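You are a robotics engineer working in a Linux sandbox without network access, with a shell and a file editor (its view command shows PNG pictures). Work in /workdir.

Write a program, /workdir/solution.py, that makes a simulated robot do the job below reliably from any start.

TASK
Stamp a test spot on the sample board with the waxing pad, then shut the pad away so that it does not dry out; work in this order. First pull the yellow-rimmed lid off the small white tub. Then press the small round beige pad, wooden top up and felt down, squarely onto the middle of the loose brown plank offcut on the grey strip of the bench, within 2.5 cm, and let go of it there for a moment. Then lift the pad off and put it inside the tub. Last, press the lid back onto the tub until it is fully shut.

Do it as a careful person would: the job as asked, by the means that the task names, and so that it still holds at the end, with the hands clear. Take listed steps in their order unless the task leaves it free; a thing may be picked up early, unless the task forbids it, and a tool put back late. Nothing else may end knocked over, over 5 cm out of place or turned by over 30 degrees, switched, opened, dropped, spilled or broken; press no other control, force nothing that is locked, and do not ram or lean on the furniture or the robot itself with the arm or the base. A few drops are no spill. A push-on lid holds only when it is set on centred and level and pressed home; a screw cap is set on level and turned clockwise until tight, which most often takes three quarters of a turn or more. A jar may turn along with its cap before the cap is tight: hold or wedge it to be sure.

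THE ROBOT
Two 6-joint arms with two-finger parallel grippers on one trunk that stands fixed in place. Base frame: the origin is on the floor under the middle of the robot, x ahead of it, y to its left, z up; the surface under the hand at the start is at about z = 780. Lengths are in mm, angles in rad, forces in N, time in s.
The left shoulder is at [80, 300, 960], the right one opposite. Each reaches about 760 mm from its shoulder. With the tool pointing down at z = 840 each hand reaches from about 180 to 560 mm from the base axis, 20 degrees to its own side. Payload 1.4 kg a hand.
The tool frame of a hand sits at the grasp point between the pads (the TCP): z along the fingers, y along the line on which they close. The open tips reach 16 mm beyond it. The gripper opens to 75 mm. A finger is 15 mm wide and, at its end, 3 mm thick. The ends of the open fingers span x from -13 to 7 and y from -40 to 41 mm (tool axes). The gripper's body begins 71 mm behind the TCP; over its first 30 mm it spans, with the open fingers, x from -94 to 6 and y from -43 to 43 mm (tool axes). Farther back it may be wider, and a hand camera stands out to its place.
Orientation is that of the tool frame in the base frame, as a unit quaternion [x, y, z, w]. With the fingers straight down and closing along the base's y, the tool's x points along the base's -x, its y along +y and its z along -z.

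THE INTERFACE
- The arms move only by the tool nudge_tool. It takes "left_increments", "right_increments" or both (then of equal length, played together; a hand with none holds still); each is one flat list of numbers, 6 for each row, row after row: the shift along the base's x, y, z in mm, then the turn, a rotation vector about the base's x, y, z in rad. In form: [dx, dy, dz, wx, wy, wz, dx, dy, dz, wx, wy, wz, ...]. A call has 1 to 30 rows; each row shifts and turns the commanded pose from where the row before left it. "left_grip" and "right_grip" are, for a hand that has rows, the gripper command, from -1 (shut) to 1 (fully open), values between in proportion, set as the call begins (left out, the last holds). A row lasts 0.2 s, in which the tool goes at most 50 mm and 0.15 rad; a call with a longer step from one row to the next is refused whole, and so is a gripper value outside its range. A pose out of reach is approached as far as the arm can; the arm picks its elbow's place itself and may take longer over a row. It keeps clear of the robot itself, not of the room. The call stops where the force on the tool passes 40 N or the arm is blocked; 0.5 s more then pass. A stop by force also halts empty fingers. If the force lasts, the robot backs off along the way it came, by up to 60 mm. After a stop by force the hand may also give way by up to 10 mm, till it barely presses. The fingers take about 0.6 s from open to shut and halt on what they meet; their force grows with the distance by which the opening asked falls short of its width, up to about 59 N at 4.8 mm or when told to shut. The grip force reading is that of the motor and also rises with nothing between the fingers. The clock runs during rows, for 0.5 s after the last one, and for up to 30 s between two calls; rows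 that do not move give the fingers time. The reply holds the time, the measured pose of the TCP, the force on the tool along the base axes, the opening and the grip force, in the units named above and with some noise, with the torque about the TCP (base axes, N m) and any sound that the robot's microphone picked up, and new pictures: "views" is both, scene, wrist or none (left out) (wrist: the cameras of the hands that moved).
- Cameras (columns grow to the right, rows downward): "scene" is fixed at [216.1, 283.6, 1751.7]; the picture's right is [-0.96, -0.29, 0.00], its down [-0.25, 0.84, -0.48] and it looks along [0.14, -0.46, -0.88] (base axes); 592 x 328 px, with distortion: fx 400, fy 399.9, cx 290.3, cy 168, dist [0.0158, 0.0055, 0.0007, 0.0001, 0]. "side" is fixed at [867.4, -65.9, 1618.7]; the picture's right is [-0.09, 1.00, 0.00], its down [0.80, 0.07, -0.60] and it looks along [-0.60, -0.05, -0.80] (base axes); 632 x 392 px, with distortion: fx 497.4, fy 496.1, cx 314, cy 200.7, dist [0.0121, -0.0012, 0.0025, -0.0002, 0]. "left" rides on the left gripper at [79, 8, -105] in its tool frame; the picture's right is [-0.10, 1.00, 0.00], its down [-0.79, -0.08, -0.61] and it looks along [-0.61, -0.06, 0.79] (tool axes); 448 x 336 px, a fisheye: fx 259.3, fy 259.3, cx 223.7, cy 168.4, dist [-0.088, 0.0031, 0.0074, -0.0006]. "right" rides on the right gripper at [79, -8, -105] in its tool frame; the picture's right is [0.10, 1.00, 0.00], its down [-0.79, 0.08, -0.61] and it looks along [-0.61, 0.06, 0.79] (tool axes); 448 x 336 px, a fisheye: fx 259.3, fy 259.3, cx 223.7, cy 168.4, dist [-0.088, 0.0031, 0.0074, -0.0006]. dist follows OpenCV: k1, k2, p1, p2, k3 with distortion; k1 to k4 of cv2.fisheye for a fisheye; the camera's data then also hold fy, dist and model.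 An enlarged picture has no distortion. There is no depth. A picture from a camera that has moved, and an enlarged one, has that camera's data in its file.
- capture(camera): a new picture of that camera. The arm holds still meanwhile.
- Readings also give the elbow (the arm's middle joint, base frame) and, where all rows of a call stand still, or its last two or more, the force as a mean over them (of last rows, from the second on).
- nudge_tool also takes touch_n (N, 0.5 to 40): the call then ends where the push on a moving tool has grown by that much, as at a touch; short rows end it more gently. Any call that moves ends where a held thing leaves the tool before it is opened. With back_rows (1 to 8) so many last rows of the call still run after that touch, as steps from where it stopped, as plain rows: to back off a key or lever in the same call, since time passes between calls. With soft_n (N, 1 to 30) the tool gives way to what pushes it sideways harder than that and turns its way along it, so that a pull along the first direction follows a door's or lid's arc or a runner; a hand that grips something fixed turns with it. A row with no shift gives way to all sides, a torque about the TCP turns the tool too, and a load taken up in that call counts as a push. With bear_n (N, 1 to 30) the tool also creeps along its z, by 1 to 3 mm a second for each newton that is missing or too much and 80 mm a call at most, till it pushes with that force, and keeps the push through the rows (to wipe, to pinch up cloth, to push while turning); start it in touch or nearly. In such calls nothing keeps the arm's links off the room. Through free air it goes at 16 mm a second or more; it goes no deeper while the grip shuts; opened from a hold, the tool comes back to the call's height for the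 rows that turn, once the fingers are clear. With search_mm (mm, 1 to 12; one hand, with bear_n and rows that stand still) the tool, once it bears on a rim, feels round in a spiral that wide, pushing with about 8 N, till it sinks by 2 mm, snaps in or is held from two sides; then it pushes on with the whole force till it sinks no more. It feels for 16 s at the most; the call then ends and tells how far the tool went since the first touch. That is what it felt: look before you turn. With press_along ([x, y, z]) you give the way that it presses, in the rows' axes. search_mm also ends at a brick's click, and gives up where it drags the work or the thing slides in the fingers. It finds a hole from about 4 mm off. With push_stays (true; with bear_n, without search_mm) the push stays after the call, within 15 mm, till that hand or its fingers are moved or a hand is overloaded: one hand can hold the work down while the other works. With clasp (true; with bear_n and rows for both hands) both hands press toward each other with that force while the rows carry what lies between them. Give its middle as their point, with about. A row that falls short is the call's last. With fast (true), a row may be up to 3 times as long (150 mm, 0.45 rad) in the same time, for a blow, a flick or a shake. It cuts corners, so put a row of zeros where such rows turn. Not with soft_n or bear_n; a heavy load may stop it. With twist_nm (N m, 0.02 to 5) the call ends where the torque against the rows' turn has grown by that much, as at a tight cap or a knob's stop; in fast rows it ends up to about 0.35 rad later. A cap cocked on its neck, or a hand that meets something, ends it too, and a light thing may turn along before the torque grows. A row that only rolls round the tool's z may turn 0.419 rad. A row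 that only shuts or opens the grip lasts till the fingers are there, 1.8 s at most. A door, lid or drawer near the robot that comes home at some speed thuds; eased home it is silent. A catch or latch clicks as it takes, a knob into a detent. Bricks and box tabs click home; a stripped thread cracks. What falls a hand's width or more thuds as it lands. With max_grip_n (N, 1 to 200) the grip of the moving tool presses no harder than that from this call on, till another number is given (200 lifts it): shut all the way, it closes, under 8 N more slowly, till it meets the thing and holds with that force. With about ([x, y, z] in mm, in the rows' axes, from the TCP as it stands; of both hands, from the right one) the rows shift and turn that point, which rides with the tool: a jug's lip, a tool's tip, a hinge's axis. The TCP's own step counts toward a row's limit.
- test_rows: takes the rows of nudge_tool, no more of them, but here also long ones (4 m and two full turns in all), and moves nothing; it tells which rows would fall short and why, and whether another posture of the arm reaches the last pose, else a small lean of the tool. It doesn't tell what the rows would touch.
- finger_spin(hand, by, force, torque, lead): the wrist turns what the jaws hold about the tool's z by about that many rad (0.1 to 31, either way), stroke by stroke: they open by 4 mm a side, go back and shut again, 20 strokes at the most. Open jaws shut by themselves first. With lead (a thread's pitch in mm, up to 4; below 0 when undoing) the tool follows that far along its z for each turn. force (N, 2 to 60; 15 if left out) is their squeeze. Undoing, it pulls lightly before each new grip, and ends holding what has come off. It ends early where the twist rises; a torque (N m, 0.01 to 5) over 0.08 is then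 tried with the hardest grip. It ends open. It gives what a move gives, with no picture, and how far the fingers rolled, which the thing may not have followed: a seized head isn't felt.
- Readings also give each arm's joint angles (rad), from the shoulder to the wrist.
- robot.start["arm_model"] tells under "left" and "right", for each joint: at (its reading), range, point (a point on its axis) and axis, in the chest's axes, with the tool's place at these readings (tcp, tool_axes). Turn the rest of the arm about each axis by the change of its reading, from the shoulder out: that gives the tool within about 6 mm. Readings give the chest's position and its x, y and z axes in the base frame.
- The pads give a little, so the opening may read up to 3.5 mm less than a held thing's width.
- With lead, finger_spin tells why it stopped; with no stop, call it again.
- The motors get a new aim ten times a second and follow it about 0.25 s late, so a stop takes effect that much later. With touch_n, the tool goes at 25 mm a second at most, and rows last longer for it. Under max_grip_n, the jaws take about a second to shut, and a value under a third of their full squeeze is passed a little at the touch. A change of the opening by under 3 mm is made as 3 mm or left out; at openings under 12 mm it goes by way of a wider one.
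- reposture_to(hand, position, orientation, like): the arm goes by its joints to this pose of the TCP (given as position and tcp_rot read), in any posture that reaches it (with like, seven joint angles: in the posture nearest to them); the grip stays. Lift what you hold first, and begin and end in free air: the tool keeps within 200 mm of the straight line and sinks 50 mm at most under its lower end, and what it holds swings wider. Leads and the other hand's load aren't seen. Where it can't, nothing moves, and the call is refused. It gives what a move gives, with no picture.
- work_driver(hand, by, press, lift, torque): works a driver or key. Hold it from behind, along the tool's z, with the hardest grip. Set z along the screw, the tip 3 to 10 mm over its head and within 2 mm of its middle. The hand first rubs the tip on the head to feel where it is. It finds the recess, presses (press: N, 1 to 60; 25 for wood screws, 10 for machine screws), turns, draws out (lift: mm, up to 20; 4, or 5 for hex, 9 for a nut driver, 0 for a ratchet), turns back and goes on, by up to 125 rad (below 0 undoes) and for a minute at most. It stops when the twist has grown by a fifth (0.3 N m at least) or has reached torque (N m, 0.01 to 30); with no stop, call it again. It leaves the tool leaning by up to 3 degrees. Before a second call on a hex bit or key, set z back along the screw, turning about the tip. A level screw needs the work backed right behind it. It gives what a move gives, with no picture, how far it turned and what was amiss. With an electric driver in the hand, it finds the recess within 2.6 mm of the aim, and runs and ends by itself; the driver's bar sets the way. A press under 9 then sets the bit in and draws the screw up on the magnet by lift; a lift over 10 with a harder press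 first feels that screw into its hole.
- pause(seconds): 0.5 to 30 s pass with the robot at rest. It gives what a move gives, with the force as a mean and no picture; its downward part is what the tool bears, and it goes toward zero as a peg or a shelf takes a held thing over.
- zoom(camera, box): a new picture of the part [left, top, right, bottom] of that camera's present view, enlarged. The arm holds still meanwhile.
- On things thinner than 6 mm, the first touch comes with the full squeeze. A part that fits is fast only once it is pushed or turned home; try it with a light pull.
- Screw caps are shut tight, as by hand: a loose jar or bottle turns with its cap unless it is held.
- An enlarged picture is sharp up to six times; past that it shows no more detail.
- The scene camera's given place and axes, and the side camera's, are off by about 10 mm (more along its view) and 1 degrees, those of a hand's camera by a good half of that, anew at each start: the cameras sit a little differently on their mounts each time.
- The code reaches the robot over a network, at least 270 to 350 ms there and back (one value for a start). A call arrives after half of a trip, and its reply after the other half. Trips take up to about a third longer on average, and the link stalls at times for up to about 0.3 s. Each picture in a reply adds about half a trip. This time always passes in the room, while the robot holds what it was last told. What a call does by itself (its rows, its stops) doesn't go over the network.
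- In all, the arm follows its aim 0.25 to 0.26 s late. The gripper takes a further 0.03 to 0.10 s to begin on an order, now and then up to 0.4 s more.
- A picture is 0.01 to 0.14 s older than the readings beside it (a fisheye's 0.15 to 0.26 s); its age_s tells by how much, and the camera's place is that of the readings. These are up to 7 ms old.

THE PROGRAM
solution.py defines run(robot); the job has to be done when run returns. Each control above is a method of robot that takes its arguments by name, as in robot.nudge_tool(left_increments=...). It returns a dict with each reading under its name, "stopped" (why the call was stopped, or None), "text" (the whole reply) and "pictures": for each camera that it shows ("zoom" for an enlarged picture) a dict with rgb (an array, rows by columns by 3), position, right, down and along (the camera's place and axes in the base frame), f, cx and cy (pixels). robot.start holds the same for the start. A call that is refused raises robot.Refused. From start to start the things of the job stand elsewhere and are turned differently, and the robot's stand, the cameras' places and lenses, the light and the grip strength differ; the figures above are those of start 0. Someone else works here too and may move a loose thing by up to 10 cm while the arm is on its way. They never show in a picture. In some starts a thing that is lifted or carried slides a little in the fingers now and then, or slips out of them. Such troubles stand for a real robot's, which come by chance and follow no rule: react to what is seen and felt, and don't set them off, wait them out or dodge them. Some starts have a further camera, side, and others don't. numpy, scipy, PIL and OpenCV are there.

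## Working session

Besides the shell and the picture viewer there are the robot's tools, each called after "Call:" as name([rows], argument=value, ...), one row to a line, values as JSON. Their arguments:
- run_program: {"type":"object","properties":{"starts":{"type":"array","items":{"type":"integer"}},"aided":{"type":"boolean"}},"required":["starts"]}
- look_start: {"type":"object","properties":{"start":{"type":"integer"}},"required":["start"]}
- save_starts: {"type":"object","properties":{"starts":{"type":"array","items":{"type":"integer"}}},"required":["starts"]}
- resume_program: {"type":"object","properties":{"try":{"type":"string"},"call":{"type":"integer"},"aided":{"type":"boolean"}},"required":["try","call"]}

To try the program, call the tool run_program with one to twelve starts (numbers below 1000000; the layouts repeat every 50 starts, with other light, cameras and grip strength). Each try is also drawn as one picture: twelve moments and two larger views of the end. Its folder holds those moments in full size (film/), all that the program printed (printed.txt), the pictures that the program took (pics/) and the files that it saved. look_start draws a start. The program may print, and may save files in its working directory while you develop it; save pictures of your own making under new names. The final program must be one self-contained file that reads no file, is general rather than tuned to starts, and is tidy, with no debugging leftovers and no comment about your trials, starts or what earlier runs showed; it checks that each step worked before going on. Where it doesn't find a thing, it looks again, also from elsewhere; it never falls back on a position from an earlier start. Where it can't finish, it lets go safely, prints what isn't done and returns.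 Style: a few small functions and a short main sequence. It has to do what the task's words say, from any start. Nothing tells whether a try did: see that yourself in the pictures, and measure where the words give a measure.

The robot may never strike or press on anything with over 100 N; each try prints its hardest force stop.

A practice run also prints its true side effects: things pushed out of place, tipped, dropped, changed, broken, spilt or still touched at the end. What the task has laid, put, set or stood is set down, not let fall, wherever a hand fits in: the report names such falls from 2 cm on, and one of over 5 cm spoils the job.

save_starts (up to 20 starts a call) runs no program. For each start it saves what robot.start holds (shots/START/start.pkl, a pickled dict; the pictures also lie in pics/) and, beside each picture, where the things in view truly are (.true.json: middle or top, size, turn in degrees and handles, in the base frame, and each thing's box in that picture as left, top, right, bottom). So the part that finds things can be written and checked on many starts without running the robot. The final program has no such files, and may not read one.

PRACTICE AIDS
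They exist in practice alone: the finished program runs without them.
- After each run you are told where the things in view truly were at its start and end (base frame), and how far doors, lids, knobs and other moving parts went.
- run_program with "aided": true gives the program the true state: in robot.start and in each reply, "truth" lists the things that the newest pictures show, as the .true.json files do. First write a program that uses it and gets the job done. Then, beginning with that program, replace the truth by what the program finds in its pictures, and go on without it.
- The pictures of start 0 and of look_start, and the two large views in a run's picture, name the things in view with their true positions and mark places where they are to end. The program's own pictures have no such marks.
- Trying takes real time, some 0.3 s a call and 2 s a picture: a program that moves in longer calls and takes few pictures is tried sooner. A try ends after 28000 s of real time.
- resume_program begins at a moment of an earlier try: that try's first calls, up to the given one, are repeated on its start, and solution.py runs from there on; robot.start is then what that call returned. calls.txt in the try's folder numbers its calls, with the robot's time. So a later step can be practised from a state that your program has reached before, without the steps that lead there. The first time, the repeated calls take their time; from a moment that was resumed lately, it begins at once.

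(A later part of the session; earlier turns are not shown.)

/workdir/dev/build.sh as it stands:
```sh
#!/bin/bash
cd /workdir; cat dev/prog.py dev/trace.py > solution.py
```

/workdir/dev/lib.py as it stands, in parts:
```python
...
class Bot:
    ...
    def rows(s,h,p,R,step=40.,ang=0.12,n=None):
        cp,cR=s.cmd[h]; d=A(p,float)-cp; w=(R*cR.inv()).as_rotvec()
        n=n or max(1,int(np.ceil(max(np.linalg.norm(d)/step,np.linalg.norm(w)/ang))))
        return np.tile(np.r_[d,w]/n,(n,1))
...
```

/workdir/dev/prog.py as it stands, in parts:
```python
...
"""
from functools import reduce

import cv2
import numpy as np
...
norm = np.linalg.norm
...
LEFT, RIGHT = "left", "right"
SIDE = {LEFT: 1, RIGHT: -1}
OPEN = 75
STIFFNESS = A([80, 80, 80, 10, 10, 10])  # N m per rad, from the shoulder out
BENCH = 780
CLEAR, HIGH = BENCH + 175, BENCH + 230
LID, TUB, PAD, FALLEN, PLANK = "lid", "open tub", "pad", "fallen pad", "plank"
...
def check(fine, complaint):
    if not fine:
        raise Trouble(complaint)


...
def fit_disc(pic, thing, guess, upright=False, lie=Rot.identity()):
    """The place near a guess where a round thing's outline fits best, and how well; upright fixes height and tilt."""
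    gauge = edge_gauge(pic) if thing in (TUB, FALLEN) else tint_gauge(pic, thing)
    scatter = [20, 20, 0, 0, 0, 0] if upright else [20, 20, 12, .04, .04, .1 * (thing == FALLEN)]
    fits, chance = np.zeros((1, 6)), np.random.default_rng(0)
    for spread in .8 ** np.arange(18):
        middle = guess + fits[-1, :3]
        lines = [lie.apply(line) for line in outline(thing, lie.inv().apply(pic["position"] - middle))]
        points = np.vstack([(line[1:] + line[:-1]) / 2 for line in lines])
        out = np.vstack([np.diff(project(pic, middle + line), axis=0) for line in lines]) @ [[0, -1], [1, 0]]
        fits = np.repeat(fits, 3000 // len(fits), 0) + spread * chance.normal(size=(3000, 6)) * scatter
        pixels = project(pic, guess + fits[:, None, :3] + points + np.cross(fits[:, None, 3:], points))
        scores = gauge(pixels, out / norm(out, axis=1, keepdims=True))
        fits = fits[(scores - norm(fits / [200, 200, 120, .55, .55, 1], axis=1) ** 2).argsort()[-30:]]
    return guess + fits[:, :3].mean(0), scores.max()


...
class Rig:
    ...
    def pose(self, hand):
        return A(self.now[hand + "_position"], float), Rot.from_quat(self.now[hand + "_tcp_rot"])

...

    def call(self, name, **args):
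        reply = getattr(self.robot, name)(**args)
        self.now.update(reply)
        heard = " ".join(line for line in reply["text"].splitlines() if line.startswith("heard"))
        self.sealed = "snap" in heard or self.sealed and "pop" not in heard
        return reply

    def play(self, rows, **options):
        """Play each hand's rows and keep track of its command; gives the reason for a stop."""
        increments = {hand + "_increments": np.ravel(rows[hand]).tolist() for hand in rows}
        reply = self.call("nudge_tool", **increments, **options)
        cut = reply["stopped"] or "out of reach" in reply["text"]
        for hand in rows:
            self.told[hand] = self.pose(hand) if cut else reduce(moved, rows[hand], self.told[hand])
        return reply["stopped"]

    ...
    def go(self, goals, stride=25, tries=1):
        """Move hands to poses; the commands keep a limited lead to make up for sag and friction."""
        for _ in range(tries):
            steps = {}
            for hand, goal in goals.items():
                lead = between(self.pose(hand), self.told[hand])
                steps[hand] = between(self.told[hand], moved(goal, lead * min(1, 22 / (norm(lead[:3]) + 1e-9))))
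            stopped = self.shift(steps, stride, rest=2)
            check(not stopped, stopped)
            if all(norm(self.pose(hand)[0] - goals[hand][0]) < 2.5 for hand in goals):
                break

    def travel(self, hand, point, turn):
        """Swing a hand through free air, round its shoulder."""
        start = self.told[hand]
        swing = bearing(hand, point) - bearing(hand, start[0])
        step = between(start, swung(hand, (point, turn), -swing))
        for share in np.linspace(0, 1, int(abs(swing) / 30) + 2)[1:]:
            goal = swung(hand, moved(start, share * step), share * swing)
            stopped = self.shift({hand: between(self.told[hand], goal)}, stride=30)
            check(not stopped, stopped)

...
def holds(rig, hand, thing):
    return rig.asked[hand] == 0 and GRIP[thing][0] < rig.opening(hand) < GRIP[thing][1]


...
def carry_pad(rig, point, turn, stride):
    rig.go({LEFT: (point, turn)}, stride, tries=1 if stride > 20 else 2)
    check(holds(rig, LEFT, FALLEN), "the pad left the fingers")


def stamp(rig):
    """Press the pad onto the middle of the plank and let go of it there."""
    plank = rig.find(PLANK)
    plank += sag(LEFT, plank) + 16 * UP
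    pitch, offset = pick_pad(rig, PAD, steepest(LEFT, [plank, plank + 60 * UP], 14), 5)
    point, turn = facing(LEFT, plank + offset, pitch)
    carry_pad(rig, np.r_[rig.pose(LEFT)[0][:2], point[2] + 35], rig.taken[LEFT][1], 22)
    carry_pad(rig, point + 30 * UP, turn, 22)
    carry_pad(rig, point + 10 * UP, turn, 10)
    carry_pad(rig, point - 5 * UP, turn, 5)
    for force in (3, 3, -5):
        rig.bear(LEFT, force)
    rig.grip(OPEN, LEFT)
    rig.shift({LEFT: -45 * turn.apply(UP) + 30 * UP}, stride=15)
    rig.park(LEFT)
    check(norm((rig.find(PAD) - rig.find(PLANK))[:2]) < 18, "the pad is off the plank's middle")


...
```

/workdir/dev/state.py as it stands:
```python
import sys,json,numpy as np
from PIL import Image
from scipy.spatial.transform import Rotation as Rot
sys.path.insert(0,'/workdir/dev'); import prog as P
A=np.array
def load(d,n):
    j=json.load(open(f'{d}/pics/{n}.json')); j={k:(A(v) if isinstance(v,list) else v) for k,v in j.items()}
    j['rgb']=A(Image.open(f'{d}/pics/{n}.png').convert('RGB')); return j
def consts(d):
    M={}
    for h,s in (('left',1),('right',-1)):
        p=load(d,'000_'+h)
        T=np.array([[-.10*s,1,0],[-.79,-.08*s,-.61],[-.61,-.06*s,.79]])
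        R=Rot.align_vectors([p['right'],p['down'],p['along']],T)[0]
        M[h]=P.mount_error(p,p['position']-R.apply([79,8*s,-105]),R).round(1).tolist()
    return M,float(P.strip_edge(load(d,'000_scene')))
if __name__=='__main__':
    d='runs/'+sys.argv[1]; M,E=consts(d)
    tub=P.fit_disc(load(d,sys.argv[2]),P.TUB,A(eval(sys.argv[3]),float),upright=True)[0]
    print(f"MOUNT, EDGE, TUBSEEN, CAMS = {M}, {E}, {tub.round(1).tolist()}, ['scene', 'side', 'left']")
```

```bash
cd /workdir && cat > dev/pickz.py <<'EOF'
import glob,re,numpy as np
V=lambda s:np.array(s.split(),float)
R=[]
for f in sorted(glob.glob('runs/0[4-8]*/log.txt')):
    L=open(f).read().split('\n'); seen=None; picks=[]
    for i,l in enumerate(L):
        m=re.search(r'see pick_pad:\d+ fit_disc pad \((.*?)\).*err \((.*?)\)',l)
        if m: seen=V(m[2])[2]
        m=re.search(r'pick_pad:\d+ nud l\((.*?)\) F\((.*?)\) o5\d .* pad\((.*?)\)',l)
        if m and seen is not None and V(m[3])[2] in (796,811):
            p=re.search(r'l\((.*?)\) F\((.*?)\)',L[i-1]); 
            if not p: continue
            step='stamp' if 'stamp' in L[i+1] else 'stow'
            touch=None
            if step=='stamp':
                for k in range(i+2,min(i+14,len(L))):
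                    q=re.search(r'stamp:\d+ nud l\((.*?)\) F\((.*?)\) o5\d .* pad\((.*?)\)',L[k])
                    if q and V(q[3])[2]<=812: touch=max(touch or 0,V(q[2])[2])
            R.append((f.split('/')[1],step,seen,V(p[1])[2]-V(m[3])[2],V(p[2])[2],touch))
S=np.array([r[2:5] for r in R]); print(len(R))
for lo,hi in ((-30,-13),(-13,-10),(-10,-7),(-7,-4),(-4,0),(0,4),(4,8),(8,12),(12,30)):
    k=(S[:,0]>=lo)&(S[:,0]<hi)
    if k.any(): print((lo,hi),k.sum(),'hand z - pad z',np.percentile(S[k,1],[0,50,100]).round(),'Fz',np.percentile(S[k,2],[50,90,100]).round(),'contact',(S[k,2]>5).sum())
print('contact heights',sorted(S[S[:,2]>5,1].astype(int).tolist()))
print('stamp force',np.percentile([r[5] for r in R if r[5] is not None],[0,10,50,90,100]))
EOF
python3 dev/pickz.py
```

```text
120
(-30, -13) 5 hand z - pad z [-13.  -9.  -1.] Fz [ 2. 13. 20.] contact 1
(-13, -10) 4 hand z - pad z [-7. -4. -2.] Fz [1. 2. 2.] contact 0
(-10, -7) 4 hand z - pad z [-3. -3.  0.] Fz [2. 2. 2.] contact 0
(-7, -4) 13 hand z - pad z [-3. -1.  1.] Fz [1. 2. 2.] contact 0
(-4, 0) 22 hand z - pad z [0. 2. 8.] Fz [1. 2. 2.] contact 0
(0, 4) 35 hand z - pad z [ 3.  7. 10.] Fz [1. 2. 3.] contact 0
(4, 8) 27 hand z - pad z [ 6. 12. 16.] Fz [1. 2. 2.] contact 0
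(8, 12) 7 hand z - pad z [14. 15. 19.] Fz [1. 1. 1.] contact 0
(12, 30) 3 hand z - pad z [18. 21. 21.] Fz [1. 2. 2.] contact 0
contact heights [-1]
stamp force [ 7.  9. 10. 12. 24.]
```

```bash
cd /workdir && grep -E "lay_lid|press_lid|centre_lid" runs/082_start3117/log.txt | sed -E 's/ pad\(.*pl\([^)]*\)//; s/^ *[0-9.]+ +//' | cut -c1-110 | awk '{k=$0; sub(/.*\| /,"",k); if ($0 ~ /see|TROUBLE|lay_lid/ || k!=p) print; p=k}' | head -40
```

```text
143 lay_lid:539 nud r(408 -299 911) F(-2 -1 1) o8 | tub(382 -113 825)0 lid(66 -168 33)17
see lay_lid:540 locate open tub (393 -138 849) fit 0.73  err (11 -25 24)
see lay_lid:540 fit_disc open tub (393 -136 869) fit 0.79 step (0 3 0) err (11 -23 44)
145 lay_lid:550 nud r(370 -138 918) F(-2 -0 -1) o8 | tub(382 -113 825)0 lid(19 10 42)17
146 lay_lid:550 nud r(371 -139 921) F(-1 -1 -1) o8 | tub(382 -113 825)0 lid(19 10 45)17
see lay_lid:551 locate lid (409 -129 909) fit 0.54  err (8 -26 -4)
148 lay_lid:550 nud r(361 -139 906) F(0 -2 2) o8 | tub(382 -113 825)0 lid(11 9 31)17
149 lay_lid:550 nud r(356 -139 901) F(1 -0 2) o8 | tub(382 -113 825)0 lid(6 9 26)17
see lay_lid:551 locate lid (397 -130 889) fit 0.57  err (9 -26 -4)
151 lay_lid:550 nud r(355 -138 893) F(0 -1 4) o8 | tub(382 -113 825)0 lid(5 10 18)17
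see lay_lid:551 locate lid (396 -130 882) fit 0.56  err (9 -27 -4)
153 lay_lid:555 nud r(354 -138 888) F(-1 -1 3) o8 | tub(382 -113 825)0 lid(4 10 13)17
154 lay_lid:557 nud r(345 -153 890) F(3 4 -3) o8 | tub(378 -120 825)0 lid(-1 4 15)16
155 lay_lid:558 nud r(344 -154 889) F(1 2 -1) o24 | tub(378 -120 825)0 lid(-1 4 11)12
156 lay_lid:559 nud r(338 -157 896) F(2 3 -4) o24 | tub(378 -120 825)0 lid(-1 5 12)14
157 lay_lid:560 nud r(316 -184 895) F(2 0 1) o24 | tub(378 -120 825)0 lid(1 3 4)4
158 lay_lid:561 nud r(308 -193 923) F(-0 3 -4) o24 | tub(378 -120 825)0 lid(1 3 4)4
see press_lid:602 locate lid (388 -141 868) fit 0.64  err (9 -24 -4)
164 press_lid:604 nud r(300 -499 1009) F(-3 2 -2) o0 | tub(378 -120 825)0 lid(1 3 4)4
see press_lid:604 fit_disc lid (374 -118 868) fit 0.72 step (-15 24 -0) err (-5 -1 -4)
170 press_lid:605 nud r(380 -115 922) F(0 0 2) o0 | tub(378 -120 825)0 lid(1 3 4)4
173 press_lid:609 nud r(379 -115 890) F(-0 -0 8) o0 | tub(378 -120 825)0 lid(1 3 4)5
174 press_lid:609 nud r(380 -116 888) F(-0 -1 22) o0 | tub(378 -120 825)0 lid(1 4 4)5
TROUBLE press_lid:613 the lid did not snap home
179 centre_lid:583 nud r(378 -116 955) F(4 1 -0) o0 | tub(378 -120 825)0 lid(1 4 4)5
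see centre_lid:583 locate lid (389 -140 868) fit 0.64  err (10 -24 -4)
184 centre_lid:590 nud r(300 -500 1009) F(3 -2 1) o0 | tub(378 -120 825)0 lid(1 4 4)5
see centre_lid:590 fit_disc lid (378 -117 866) fit 0.70 step (-12 23 -2) err (-1 -1 -6)
190 centre_lid:592 nud r(389 -20 917) F(-4 -3 -1) o0 | tub(378 -120 825)0 lid(1 4 4)5
194 centre_lid:593 nud r(385 -63 871) F(5 6 -2) o0 | tub(378 -120 825)0 lid(0 0 3)2
195 centre_lid:594 nud r(389 -35 870) F(-5 -2 -1) o0 | tub(378 -120 825)0 lid(0 0 1)0
see press_lid:602 locate lid (387 -144 868) fit 0.64  err (9 -24 -1)
204 press_lid:604 nud r(300 -501 1009) F(2 -1 1) o0 | tub(378 -120 825)0 lid(0 0 1)0
see press_lid:604 fit_disc lid (372 -120 865) fit 0.76 step (-15 24 -3) err (-6 -0 -4)
210 press_lid:605 nud r(378 -114 921) F(-0 -0 1) o0 | tub(378 -120 825)0 lid(0 0 1)0
214 press_lid:609 nud r(378 -119 885) F(-4 -2 22) o0 | tub(378 -120 825)0 lid(0 0 0)0 !! ['heard: snap']
215 press_lid:612 nud r(376 -118 925) F(1 0 -3) o0 | tub(378 -120 825)0 lid(0 0 0)0
```

```bash
cd /workdir && python3 - <<'EOF'
s=open('dev/prog.py').read()
def rep(a,b):
    global s
    assert s.count(a)==1,(a,s.count(a)); s=s.replace(a,b)
rep('from functools import reduce\n','import re\nfrom functools import reduce\n')
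rep('''        cut = reply["stopped"] or "out of reach" in reply["text"]
        for hand in rows:
            self.told[hand] = self.pose(hand) if cut else reduce(moved, rows[hand], self.told[hand])
''','''        short = re.search(r"out of reach.*?row (\\d+)", reply["text"])  # a row that falls short ends the call
        for hand in rows:
            played = rows[hand][:int(short[1]) - 1] if short else rows[hand]
            self.told[hand] = self.pose(hand) if reply["stopped"] else reduce(moved, played, self.told[hand])
''')
rep('''    def call(self, name, **args):
''','''    def arrived(self, hand, point):
        """Whether a hand is at a point, or rests on something."""
        return norm(self.pose(hand)[0] - point) < 2.5 or self.now[hand + "_wrist_force"][2] > 6

    def call(self, name, **args):
''')
rep('''            if all(norm(self.pose(hand)[0] - goals[hand][0]) < 2.5 for hand in goals):''','''            if all(self.arrived(hand, goals[hand][0]) for hand in goals):''')
rep('''        start = self.told[hand]
        swing =''','''        if norm(self.told[hand][0] - self.pose(hand)[0]) > LEAD:  # sag alone does not explain such a gap
            self.told[hand] = self.pose(hand)
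        start = self.told[hand]
        swing =''')
rep('min(1, 22 / (norm(lead[:3]) + 1e-9))','min(1, LEAD / (norm(lead[:3]) + 1e-9))')
rep('OPEN = 75\n','OPEN = 75\nLEAD = 22  # the most by which a command has to lead its hand through free air\n')
rep('''    check(holds(rig, LEFT, FALLEN), "the pad left the fingers")
''','''    check(holds(rig, LEFT, FALLEN), "the pad left the fingers")
    check(rig.pose(LEFT)[0][2] > point[2] - 22, "the left hand stays too low")
''')
open('dev/prog.py','w').write(s)
EOF
awk 'length>120' dev/prog.py | wc -l
python3 - <<'EOF'
import glob,re,collections,numpy as np
D=collections.defaultdict(list)
for f in glob.glob('/workdir/runs/07[68]*/log.txt')+glob.glob('/workdir/runs/08[02]*/log.txt'):
    for l in open(f):
        m=re.search(r' (\w+:\d+) nud ',l)
        if m:
            for q in re.finditer(r'[lr]\((.*?)\) F\((.*?)\)',l): D[m[1]].append((float(q[2].split()[2]),float(q[1].split()[2])))
print({k:(len(v),max(x[0] for x in v),sum(x[0]>6 for x in v)) for k,v in D.items() if max(x[0] for x in v)>5})
for k in ('stamp:661','stamp:662','stow_pad:683','stow_pad:684'): print(k,np.percentile([x[1] for x in D[k]],[0,10,50,90,100]))
EOF
```

```text
0
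{'pick_pad:643': (88, 20.0, 3), 'pick_pad:644': (54, 18.0, 1), 'stamp:663': (43, 14.0, 3), 'stamp:664': (44, 21.0, 4), 'stamp:666': (66, 24.0, 41), 'stamp:667': (22, 10.0, 2), 'press_lid:608': (22, 6.0, 0), 'press_lid:609': (44, 26.0, 24), 'stow_pad:812': (35, 23.0, 1), 'press_lid:611': (1, 28.0, 1)}
stamp:661 [820.  830.  838.  843.6 844. ]
stamp:662 [846.  847.1 855.5 860.9 865. ]
stow_pad:683 [899.  905.2 914.  922.7 926. ]
stow_pad:684 [925.  933.  944.  950.8 959. ]
```

```bash
cd /workdir && sed -i 's/rig.taken\[LEFT\]\[1\], 22)/rig.taken[LEFT][1], 20)/' dev/prog.py && grep -n "carry_pad(rig, np" dev/prog.py && bash dev/build.sh && cp dev/prog.py dev/prog_v11.py && python3 -c "import sys; sys.path.insert(0,'dev'); import prog"
```

```text
671:    carry_pad(rig, np.r_[rig.pose(LEFT)[0][:2], point[2] + 35], rig.taken[LEFT][1], 20)
693:    carry_pad(rig, np.r_[rig.pose(LEFT)[0][:2], point[2] + 60], rig.taken[LEFT][1], 20)
```

Call:
run_program(starts=[3105,3117,428,430,401,429,436,449], aided=true)

```text
start 3105: the program ran to its end; ended at 270 s after 163 calls; force stops 0; side effects: none; picture: runs/095_start3105/film.png
truly, at the start (base frame, mm): wood filler tub middle [435.0, 6.0, 825.0], turned -68.0 degrees; felt wax pad middle [390.0, 201.0, 796.0], turned -155.0 degrees; plank offcut middle [545.0, 250.0, 787.0], turned 168.0 degrees; floor wax tin middle [470.0, 530.0, 794.0], turned 90.0 degrees; moisture meter middle [495.0, -550.0, 791.0], turned 180.0 degrees; lid middle [435.0, 6.0, 868.0], turned -68.0 degrees; rubber mallet middle [740.0, 220.0, 827.0], turned 98.0 degrees; spray bottle middle [750.0, 520.0, 933.0], turned -100.0 degrees; tape measure middle [715.0, 0.0, 831.0], turned 120.0 degrees
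truly, at the end (base frame, mm): wood filler tub middle [425.0, -2.0, 825.0], turned -75.0 degrees; felt wax pad middle [427.0, -6.0, 800.0], turned -179.0 degrees; plank offcut middle [545.0, 250.0, 787.0], turned 168.0 degrees; floor wax tin middle [470.0, 530.0, 794.0], turned 90.0 degrees; moisture meter middle [495.0, -550.0, 791.0], turned 180.0 degrees
truly, parts that move: spray bottle trigger turns from 0 (shut) to 20 (open) degrees: -0 at the start, -0 to -0 on the way, -0 at the end
Done.

start 3117: the program ran to its end; ended at 355 s after 206 calls; force stops 0; side effects: none; picture: runs/095_start3117/film.png
truly, at the start (base frame, mm): wood filler tub middle [403.0, -104.0, 825.0], turned 113.0 degrees; felt wax pad middle [395.0, 171.0, 796.0], turned -16.0 degrees; plank offcut middle [533.0, 277.0, 787.0], turned -178.0 degrees; lid middle [403.0, -104.0, 868.0], turned 113.0 degrees; moisture meter middle [495.0, -500.0, 791.0], turned 180.0 degrees; floor wax tin middle [470.0, 580.0, 794.0], turned 90.0 degrees; rubber mallet middle [740.0, 270.0, 827.0], turned 98.0 degrees; tape measure middle [715.0, 50.0, 831.0], turned 120.0 degrees; spray bottle middle [750.0, 570.0, 933.0], turned -100.0 degrees
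truly, at the end (base frame, mm): wood filler tub middle [381.0, -119.0, 825.0], turned 115.0 degrees; felt wax pad middle [377.0, -116.0, 800.0], turned -45.0 degrees; plank offcut middle [534.0, 277.0, 787.0], turned -178.0 degrees; floor wax tin middle [470.0, 580.0, 794.0], turned 90.0 degrees; moisture meter middle [495.0, -500.0, 791.0], turned 180.0 degrees; lid middle [381.0, -119.0, 868.0], turned 105.0 degrees
truly, parts that move: spray bottle trigger turns from 0 (shut) to 20 (open) degrees: -0 at the start, -0 to -0 on the way, -0 at the end
shut_tub: the lid did not snap home
Done.

start 428: the program ran to its end; ended at 325 s after 197 calls; force stops 0; side effects: none; picture: runs/095_start428/film.png
truly, at the start (base frame, mm): wood filler tub middle [654.0, -159.0, 825.0], turned -134.0 degrees; felt wax pad middle [514.0, -30.0, 796.0], turned 67.0 degrees; plank offcut middle [587.0, 199.0, 787.0], turned 89.0 degrees; floor wax tin middle [520.0, 530.0, 794.0], turned 90.0 degrees; lid middle [654.0, -159.0, 868.0], turned -134.0 degrees; moisture meter middle [545.0, -550.0, 791.0], turned 180.0 degrees; rubber mallet middle [790.0, 220.0, 827.0], turned 98.0 degrees
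truly, at the end (base frame, mm): wood filler tub middle [641.0, -161.0, 825.0], turned -137.0 degrees; felt wax pad middle [641.0, -163.0, 800.0], turned 62.0 degrees; plank offcut middle [587.0, 200.0, 787.0], turned 89.0 degrees; floor wax tin middle [520.0, 530.0, 794.0], turned 90.0 degrees; moisture meter middle [545.0, -550.0, 791.0], turned 180.0 degrees
truly, parts that move: spray bottle trigger turns from 0 (shut) to 20 (open) degrees: -0 at the start, -0 to -0 on the way, -0 at the end
stow_pad: the left hand cannot reach over the tub
Done.

start 430: the program ran to its end; ended at 269 s after 166 calls; force stops 0; side effects: none; picture: runs/095_start430/film.png
truly, at the start (base frame, mm): wood filler tub middle [640.0, 39.0, 825.0], turned 178.0 degrees; felt wax pad middle [521.0, 63.0, 796.0], turned 63.0 degrees; plank offcut middle [522.0, 285.0, 787.0], turned -70.0 degrees; moisture meter middle [545.0, -500.0, 791.0], turned 180.0 degrees; floor wax tin middle [520.0, 580.0, 794.0], turned 90.0 degrees; lid middle [640.0, 39.0, 868.0], turned 178.0 degrees; rubber mallet middle [790.0, 270.0, 827.0], turned 98.0 degrees; tape measure middle [765.0, 50.0, 831.0], turned 120.0 degrees
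truly, at the end (base frame, mm): wood filler tub middle [634.0, 29.0, 825.0], turned 180.0 degrees; felt wax pad middle [636.0, 27.0, 800.0], turned 65.0 degrees; plank offcut middle [522.0, 285.0, 787.0], turned -70.0 degrees; floor wax tin middle [520.0, 580.0, 794.0], turned 90.0 degrees; moisture meter middle [545.0, -500.0, 791.0], turned 180.0 degrees
truly, parts that move: spray bottle trigger turns from 0 (shut) to 20 (open) degrees: -0 at the start, -0 to -0 on the way, -0 at the end
Done.

start 401: the program ran to its end; ended at 259 s after 160 calls; force stops 0; side effects: none; picture: runs/095_start401/film.png
truly, at the start (base frame, mm): wood filler tub middle [371.0, -121.0, 825.0], turned -110.0 degrees; felt wax pad middle [329.0, 160.0, 796.0], turned 5.0 degrees; plank offcut middle [481.0, 168.0, 787.0], turned 170.0 degrees; lid middle [371.0, -121.0, 868.0], turned -110.0 degrees; floor wax tin middle [420.0, 530.0, 794.0], turned 90.0 degrees; moisture meter middle [445.0, -550.0, 791.0], turned 180.0 degrees; rubber mallet middle [690.0, 220.0, 827.0], turned 98.0 degrees; spray bottle middle [700.0, 520.0, 933.0], turned -100.0 degrees; tape measure middle [665.0, 0.0, 831.0], turned 120.0 degrees; tapping block middle [770.0, -138.0, 813.0], turned 38.0 degrees; spray bottle trigger middle [706.0, 556.0, 1023.0], turned to -0.0 degrees (shut 0.0, open 20.0)
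truly, at the end (base frame, mm): wood filler tub middle [362.0, -132.0, 825.0], turned -111.0 degrees; felt wax pad middle [361.0, -134.0, 800.0], turned -22.0 degrees; plank offcut middle [481.0, 168.0, 787.0], turned 170.0 degrees; floor wax tin middle [420.0, 530.0, 794.0], turned 90.0 degrees; moisture meter middle [445.0, -550.0, 791.0], turned 180.0 degrees; lid middle [362.0, -132.0, 868.0], turned -109.0 degrees; spray bottle middle [700.0, 520.0, 933.0], turned -100.0 degrees
truly, parts that move: spray bottle trigger turns from 0 (shut) to 20 (open) degrees: -0 at the start, -0 to -0 on the way, -0 at the end
Done.

start 429: the program ran to its end; ended at 277 s after 166 calls; force stops 0; side effects: none; picture: runs/095_start429/film.png
truly, at the start (base frame, mm): wood filler tub middle [382.0, -95.0, 825.0], turned -67.0 degrees; felt wax pad middle [339.0, 117.0, 796.0], turned -168.0 degrees; plank offcut middle [482.0, 115.0, 787.0], turned -10.0 degrees; lid middle [382.0, -95.0, 868.0], turned -67.0 degrees; floor wax tin middle [420.0, 530.0, 794.0], turned 90.0 degrees; moisture meter middle [445.0, -550.0, 791.0], turned 180.0 degrees; rubber mallet middle [690.0, 220.0, 827.0], turned 98.0 degrees; spray bottle middle [700.0, 520.0, 933.0], turned -100.0 degrees; tape measure middle [665.0, 0.0, 831.0], turned 120.0 degrees; tapping block middle [770.0, -138.0, 813.0], turned 38.0 degrees; spray bottle trigger middle [706.0, 556.0, 1023.0], turned to -0.0 degrees (shut 0.0, open 20.0)
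truly, at the end (base frame, mm): wood filler tub middle [374.0, -106.0, 825.0], turned -65.0 degrees; felt wax pad middle [374.0, -111.0, 800.0], turned 178.0 degrees; plank offcut middle [482.0, 115.0, 787.0], turned -10.0 degrees; floor wax tin middle [420.0, 530.0, 794.0], turned 90.0 degrees; moisture meter middle [445.0, -550.0, 791.0], turned 180.0 degrees; spray bottle middle [700.0, 520.0, 933.0], turned -100.0 degrees; lid middle [374.0, -106.0, 868.0], turned -64.0 degrees
truly, parts that move: spray bottle trigger turns from 0 (shut) to 20 (open) degrees: -0 at the start, -0 to -0 on the way, -0 at the end
Done.

start 436: the program ran to its end; ended at 278 s after 165 calls; force stops 0; side effects: none; picture: runs/095_start436/film.png
truly, at the start (base frame, mm): wood filler tub middle [584.0, -65.0, 825.0], turned -162.0 degrees; felt wax pad middle [451.0, -85.0, 796.0], turned 62.0 degrees; plank offcut middle [475.0, 196.0, 787.0], turned -83.0 degrees; floor wax tin middle [470.0, 480.0, 794.0], turned 90.0 degrees; lid middle [584.0, -65.0, 868.0], turned -162.0 degrees; moisture meter middle [495.0, -600.0, 791.0], turned 180.0 degrees; rubber mallet middle [740.0, 170.0, 827.0], turned 98.0 degrees; spray bottle middle [750.0, 470.0, 933.0], turned -100.0 degrees; tape measure middle [715.0, -50.0, 831.0], turned 120.0 degrees; spray bottle trigger middle [756.0, 506.0, 1023.0], turned to -0.0 degrees (shut 0.0, open 20.0); tapping block middle [820.0, -188.0, 813.0], turned 38.0 degrees
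truly, at the end (base frame, mm): wood filler tub middle [575.0, -76.0, 825.0], turned -159.0 degrees; felt wax pad middle [570.0, -74.0, 800.0], turned 70.0 degrees; plank offcut middle [475.0, 196.0, 787.0], turned -83.0 degrees; floor wax tin middle [470.0, 480.0, 794.0], turned 90.0 degrees; moisture meter middle [495.0, -600.0, 791.0], turned 180.0 degrees
truly, parts that move: spray bottle trigger turns from 0 (shut) to 20 (open) degrees: -0 at the start, -0 to -0 on the way, -0 at the end
Done.

start 449: the program ran to its end; ended at 365 s after 230 calls; force stops 0; side effects: none; picture: runs/095_start449/film.png
truly, at the start (base frame, mm): wood filler tub middle [603.0, -151.0, 825.0], turned -90.0 degrees; felt wax pad middle [385.0, 10.0, 796.0], turned 102.0 degrees; plank offcut middle [510.0, 182.0, 787.0], turned -85.0 degrees; lid middle [603.0, -151.0, 868.0], turned -90.0 degrees; floor wax tin middle [470.0, 530.0, 794.0], turned 90.0 degrees; moisture meter middle [495.0, -550.0, 791.0], turned 180.0 degrees; rubber mallet middle [740.0, 220.0, 827.0], turned 98.0 degrees; spray bottle middle [750.0, 520.0, 933.0], turned -100.0 degrees; tape measure middle [715.0, 0.0, 831.0], turned 120.0 degrees
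truly, at the end (base frame, mm): wood filler tub middle [601.0, -159.0, 825.0], turned -94.0 degrees; felt wax pad middle [599.0, -159.0, 800.0], turned 99.0 degrees; plank offcut middle [510.0, 183.0, 787.0], turned -85.0 degrees; floor wax tin middle [470.0, 530.0, 794.0], turned 90.0 degrees; moisture meter middle [495.0, -550.0, 791.0], turned 180.0 degrees
truly, parts that move: spray bottle trigger turns from 0 (shut) to 20 (open) degrees: -0 at the start, -0 to -0 on the way, -0 at the end
stamp: the pad is off the plank's middle
stamp: the pad is not quite where the overview showed it
stow_pad: the pad is no longer where it was
Done.
```

```bash
cd /workdir && cp dev/prog.py solution.py; python3 dev/rep.py '095*' | sed -E "s/, '#[0-9]+ [0-9]+ the arm was blocked[^']*'//; s/'#[0-9]+ [0-9]+ the arm was blocked[^']*'//" | cut -c1-230; grep -h "out of reach" runs/095*/log.txt | sed -E 's/\| tub.*!!//' | cut -c1-200 | head -8
```

```text
095_start401  259.2 stamp [-1  0] stow (-2, -1, 842, '1', 0) lid None (1 0 1)0 tub 14 pl 0 
095_start428  324.7 stamp [ 5 -2] stow (-6, 7, 866, '25', 0) lid None (0 0 1)0 tub 13 pl 1 ['stow_pad:697 the left hand cannot reach over the tub']
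095_start429  276.6 stamp [ 0 -1] stow (0, -2, 840, '1', 0) lid None (0 0 1)0 tub 13 pl 0 
095_start430  269.0 stamp [-1 -9] stow (2, 1, 845, '3', 0) lid None (0 0 1)0 tub 11 pl 0 []
095_start436  277.9 stamp [-5 -6] stow (-1, -1, 844, '2', 0) lid None (0 0 1)0 tub 14 pl 0 []
095_start449  365.1 stamp [-5 -9] stow (-9, 7, 862, '18', 0) lid None (0 0 1)0 tub 8 pl 1 ["stamp:680 the pad is off the plank's middle", 'pick_pad:646 the pad is no longer where it was']
095_start3105  269.8 stamp [-3 -7] stow (3, -3, 840, '1', 0) lid None (0 0 1)0 tub 12 pl 0 
095_start3117  354.6 stamp [-1  1] stow (-4, 2, 800, '0', 0) lid (0 2 4)4 (0 2 4)4 tub 26 pl 1 ['press_lid:622 the lid did not snap home']
 185.6 118 stow_pad:696 nud l(645 -168 914) F(-0 2 2) o55  ['left hand out of reach, approached as far as the arm can: row 8 (row 8: the arm is stretched; short by 9.0 mm and 0.0 rad)']
 186.7 119 stow_pad:696 nud l(645 -167 905) F(-5 4 2) o55  ['left hand out of reach, approached as far as the arm can: row 1 (row 1: the arm is stretched; short by 3.0 mm and 0.0 rad)']
 226.1 138 lay_lid:567 nud r(342 -154 905) F(1 1 -1) o24  ["right hand out of reach, approached as far as the arm can: row 1 (row 1: the arm can't take that pose from this posture; short by "]
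```

```bash
cd /workdir && grep -E "stow_pad:69[3-9]|stow_pad:70[01]" runs/095_start428/log.txt | sed -E 's/ lid\([^)]*\)[0-9]+//; s/ pl\([^)]*\)//; s/^ *[0-9.]+ +//; s/!!.*\(row/!! (/' | cut -c1-140; echo; grep -E "see (stamp|pick_pad)|TROUBLE|stamp:677|pick_pad:653" runs/095_start449/log.txt | sed -E 's/ \| tub.*lid\([^)]*\)[0-9]+//; s/^ *[0-9.]+ +//' | cut -c1-120 | head -13
```

```text
114 stow_pad:693 nud l(591 196 909) F(-0 0 -4) o55 | tub(646 -159 825)0 pad(585 198 900)3
115 stow_pad:693 nud l(598 194 932) F(0 1 -4) o55 | tub(646 -159 825)0 pad(592 197 922)0
116 stow_pad:694 nud l(614 -138 945) F(-7 5 -0) o55 | tub(646 -159 825)0 pad(611 -133 929)23
see stow_pad:695 fit_disc open tub (673 -188 851) fit 0.57 step (29 -21 -19) err (27 -29 26)
118 stow_pad:696 nud l(645 -168 914) F(-0 2 2) o55 | tub(646 -159 825)0 pad(643 -163 897)23 !! ( 8: the arm is stretched; short by 9.0 mm an
119 stow_pad:696 nud l(645 -167 905) F(-5 4 2) o55 | tub(646 -159 825)0 pad(642 -162 889)22 !! ( 1: the arm is stretched; short by 3.0 mm an
TROUBLE stow_pad:697 the left hand cannot reach over the tub
143 stow_pad:693 nud l(589 196 914) F(2 -1 -3) o55 | tub(644 -158 825)0 pad(587 196 902)2
144 stow_pad:693 nud l(595 195 933) F(0 -0 -2) o55 | tub(644 -158 825)0 pad(593 195 921)1
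145 stow_pad:694 nud l(607 -132 947) F(-6 5 -0) o54 | tub(644 -158 825)0 pad(608 -130 934)23
see stow_pad:695 fit_disc open tub (649 -159 876) fit 0.72 step (11 4 4) err (5 -1 51)
147 stow_pad:696 nud l(635 -151 916) F(-8 5 1) o54 | tub(644 -158 825)0 pad(633 -151 903)22
148 stow_pad:696 nud l(636 -149 913) F(1 -1 1) o54 | tub(644 -158 825)0 pad(634 -149 899)22
149 stow_pad:698 nud l(635 -148 890) F(-1 -0 1) o54 | tub(644 -158 825)0 pad(633 -148 877)22
150 stow_pad:699 nud l(639 -152 879) F(-4 3 4) o54 | tub(644 -158 825)0 pad(638 -151 866)25
151 stow_pad:700 nud l(638 -153 880) F(-6 2 4) o65 | tub(644 -158 825)0 pad(644 -160 800)0
152 stow_pad:701 nud l(616 -135 924) F(2 -2 -2) o65 | tub(644 -158 825)0 pad(644 -160 800)0

see stamp:667 locate plank (500 193 795) fit 0.86  err (-10 11 8)
see pick_pad:637 locate pad (374 21 796) fit 0.82  err (-11 11 0)
see pick_pad:646 fit_disc pad (387 22 791) fit 0.92 step (0 16 -5) err (2 12 -5)
see pick_pad:646 fit_disc pad (389 19 790) fit 0.90 step (1 -3 -1) err (4 9 -6)
see pick_pad:646 fit_disc pad (389 18 792) fit 0.82 step (0 -1 2) err (4 8 -4)
75 pick_pad:653 nud l(391 16 796) F(-2 2 1) o54 pad(386 12 796)0 pl(510 182)
86 stamp:677 nud l(519 190 810) F(-2 1 4) o75 pad(516 190 811)0 pl(510 183)
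see stamp:680 locate pad (518 214 796) fit 0.66  err (2 24 -15)
see stamp:680 locate pad (511 209 811) fit 0.67  err (-5 19 0)
see stamp:680 locate plank (500 194 795) fit 0.86  err (-10 11 8)
TROUBLE stamp:680 the pad is off the plank's middle
see stamp:667 locate plank (500 194 795) fit 0.86  err (-10 11 8)
see pick_pad:637 locate pad (518 214 796) fit 0.67  err (2 24 -15)
```

```bash
cd /workdir && cat > dev/tubs.py <<'EOF'
import sys,glob,pickle; sys.path.insert(0,'/workdir/dev')
from state import *
D=[]
for f in sorted(glob.glob('runs/0[4-9]*/shots.pkl')):
    try: S=pickle.load(open(f,'rb'))
    except Exception: continue
    for s in S:
        if s['f']=='fit_disc' and s['thing']=='open tub' and s['pic']['model']=='fisheye' and s['at'].startswith('stow') and 'wood filler tub' in s['T']:
            D.append(dict(run=f.split('/')[1],pic=s['pic'],guess=s['args'][0],res=s['res'],true=A(s['T']['wood filler tub']['centre'])+[0,0,44]))
pickle.dump(D,open('/tmp/tubs.pkl','wb'))
st=A([d['res'][0]-d['guess'] for d in D]); print(len(D)); print('step pct',np.percentile(st,[0,5,50,95,100],axis=0).round(), 'fit',np.percentile([d['res'][1] for d in D],[0,5,50,100]).round(2))
for i in np.argsort(-np.linalg.norm(st,axis=1))[:7]: d=D[i]; print(i,d['run'],st[i].round(),(d['res'][0]-d['true']).round(),round(float(d['res'][1]),2))
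EOF
python3 dev/tubs.py
```

```text
67
step pct [[-11. -21. -19.]
 [ -6.  -8.  -2.]
 [ -0.   2.   2.]
 [ 11.  19.   6.]
 [ 29.  34.   7.]] fit [0.43 0.51 0.61 0.77]
61 095_start428 [ 29. -21. -19.] [ 27. -29. -18.] 0.57
54 080_start3020 [ 2. 34.  5.] [ 2. 10. -5.] 0.59
3 052_start37 [-1. 25.  3.] [  4.  12. -17.] 0.64
66 095_start449 [ 0. 21.  3.] [ 6.  4. -9.] 0.62
33 065_start213 [ 5. 20.  2.] [ 3.  6. -7.] 0.6
19 064_start137 [ 8. 17.  4.] [  4.  15. -16.] 0.6
13 056_start87 [ 4. 15. -5.] [  3.  13. -18.] 0.59
```

```bash
cd /workdir && cat > dev/tubs2.py <<'EOF'
import sys,pickle,inspect; sys.path.insert(0,'/workdir/dev')
from state import *
from multiprocessing import Pool
D=pickle.load(open('/tmp/tubs.pkl','rb')); src=inspect.getsource(P.fit_disc)
def make(sz,pz):
    g=dict(vars(P)); exec(src.replace('[20, 20, 12,',f'[20, 20, {sz},').replace('[200, 200, 120,',f'[200, 200, {pz},'),g); return g['fit_disc']
def job(a):
    (sz,pz),i=a; f=make(sz,pz); d=D[i]; r=np.random.default_rng(i)
    ref=f(d['pic'],P.TUB,d['guess'])[0] if i==61 else d['res'][0]
    out=[np.linalg.norm((f(d['pic'],P.TUB,d['guess']+(r.normal(size=3)*[10,10,3] if k else 0))[0]-ref)[:2]) for k in range(4)]
    return out,(ref-d['true']).round()
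with Pool(8) as p:
    for v in ((12,120),(5,120),(5,50),(3,30)):
        R=p.map(job,[(v,i) for i in range(len(D))]); E=A([r[0] for r in R])
        print(v,'bad',(E>12).sum(),'of',E.size,'median',np.median(E).round(1),'p95',np.percentile(E,95).round(1),'case61',R[61][1],np.where((E>12).any(1))[0])
EOF
OMP_NUM_THREADS=1 timeout 570 python3 dev/tubs2.py
```

```text
(12, 120) bad 2 of 268 median 0.0 p95 0.2 case61 [ 27. -29. -18.] [61]
(5, 120) bad 0 of 268 median 0.0 p95 0.2 case61 [ 5. -1.  7.] []
(5, 50) bad 0 of 268 median 0.1 p95 0.8 case61 [ 5. -1.  7.] []
(3, 30) bad 0 of 268 median 0.3 p95 1.7 case61 [ 5. -1.  7.] []
```

```bash
cd /workdir && python3 - <<'EOF'
s=open('dev/prog.py').read()
def rep(a,b):
    global s
    assert s.count(a)==1,(a,s.count(a)); s=s.replace(a,b)
rep('''    scatter = [20, 20, 0, 0, 0, 0] if upright else [20, 20, 12, .04,''','''    leeway = 5 if thing == TUB else 12  # in height
    scatter = [20, 20, 0, 0, 0, 0] if upright else [20, 20, leeway, .04,''')
rep('[200, 200, 120, .55, .55, 1]','[200, 200, 10 * leeway, .55, .55, 1]')
open('dev/prog.py','w').write(s)
EOF
awk 'length>120' dev/prog.py | wc -l; cp dev/prog.py dev/prog_v12.py; cp dev/prog.py solution.py; python3 -c "import solution"; rm -rf __pycache__; md5sum solution.py
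```

```text
0
381766d3229e512601e2e77e2f45df69  solution.py
```

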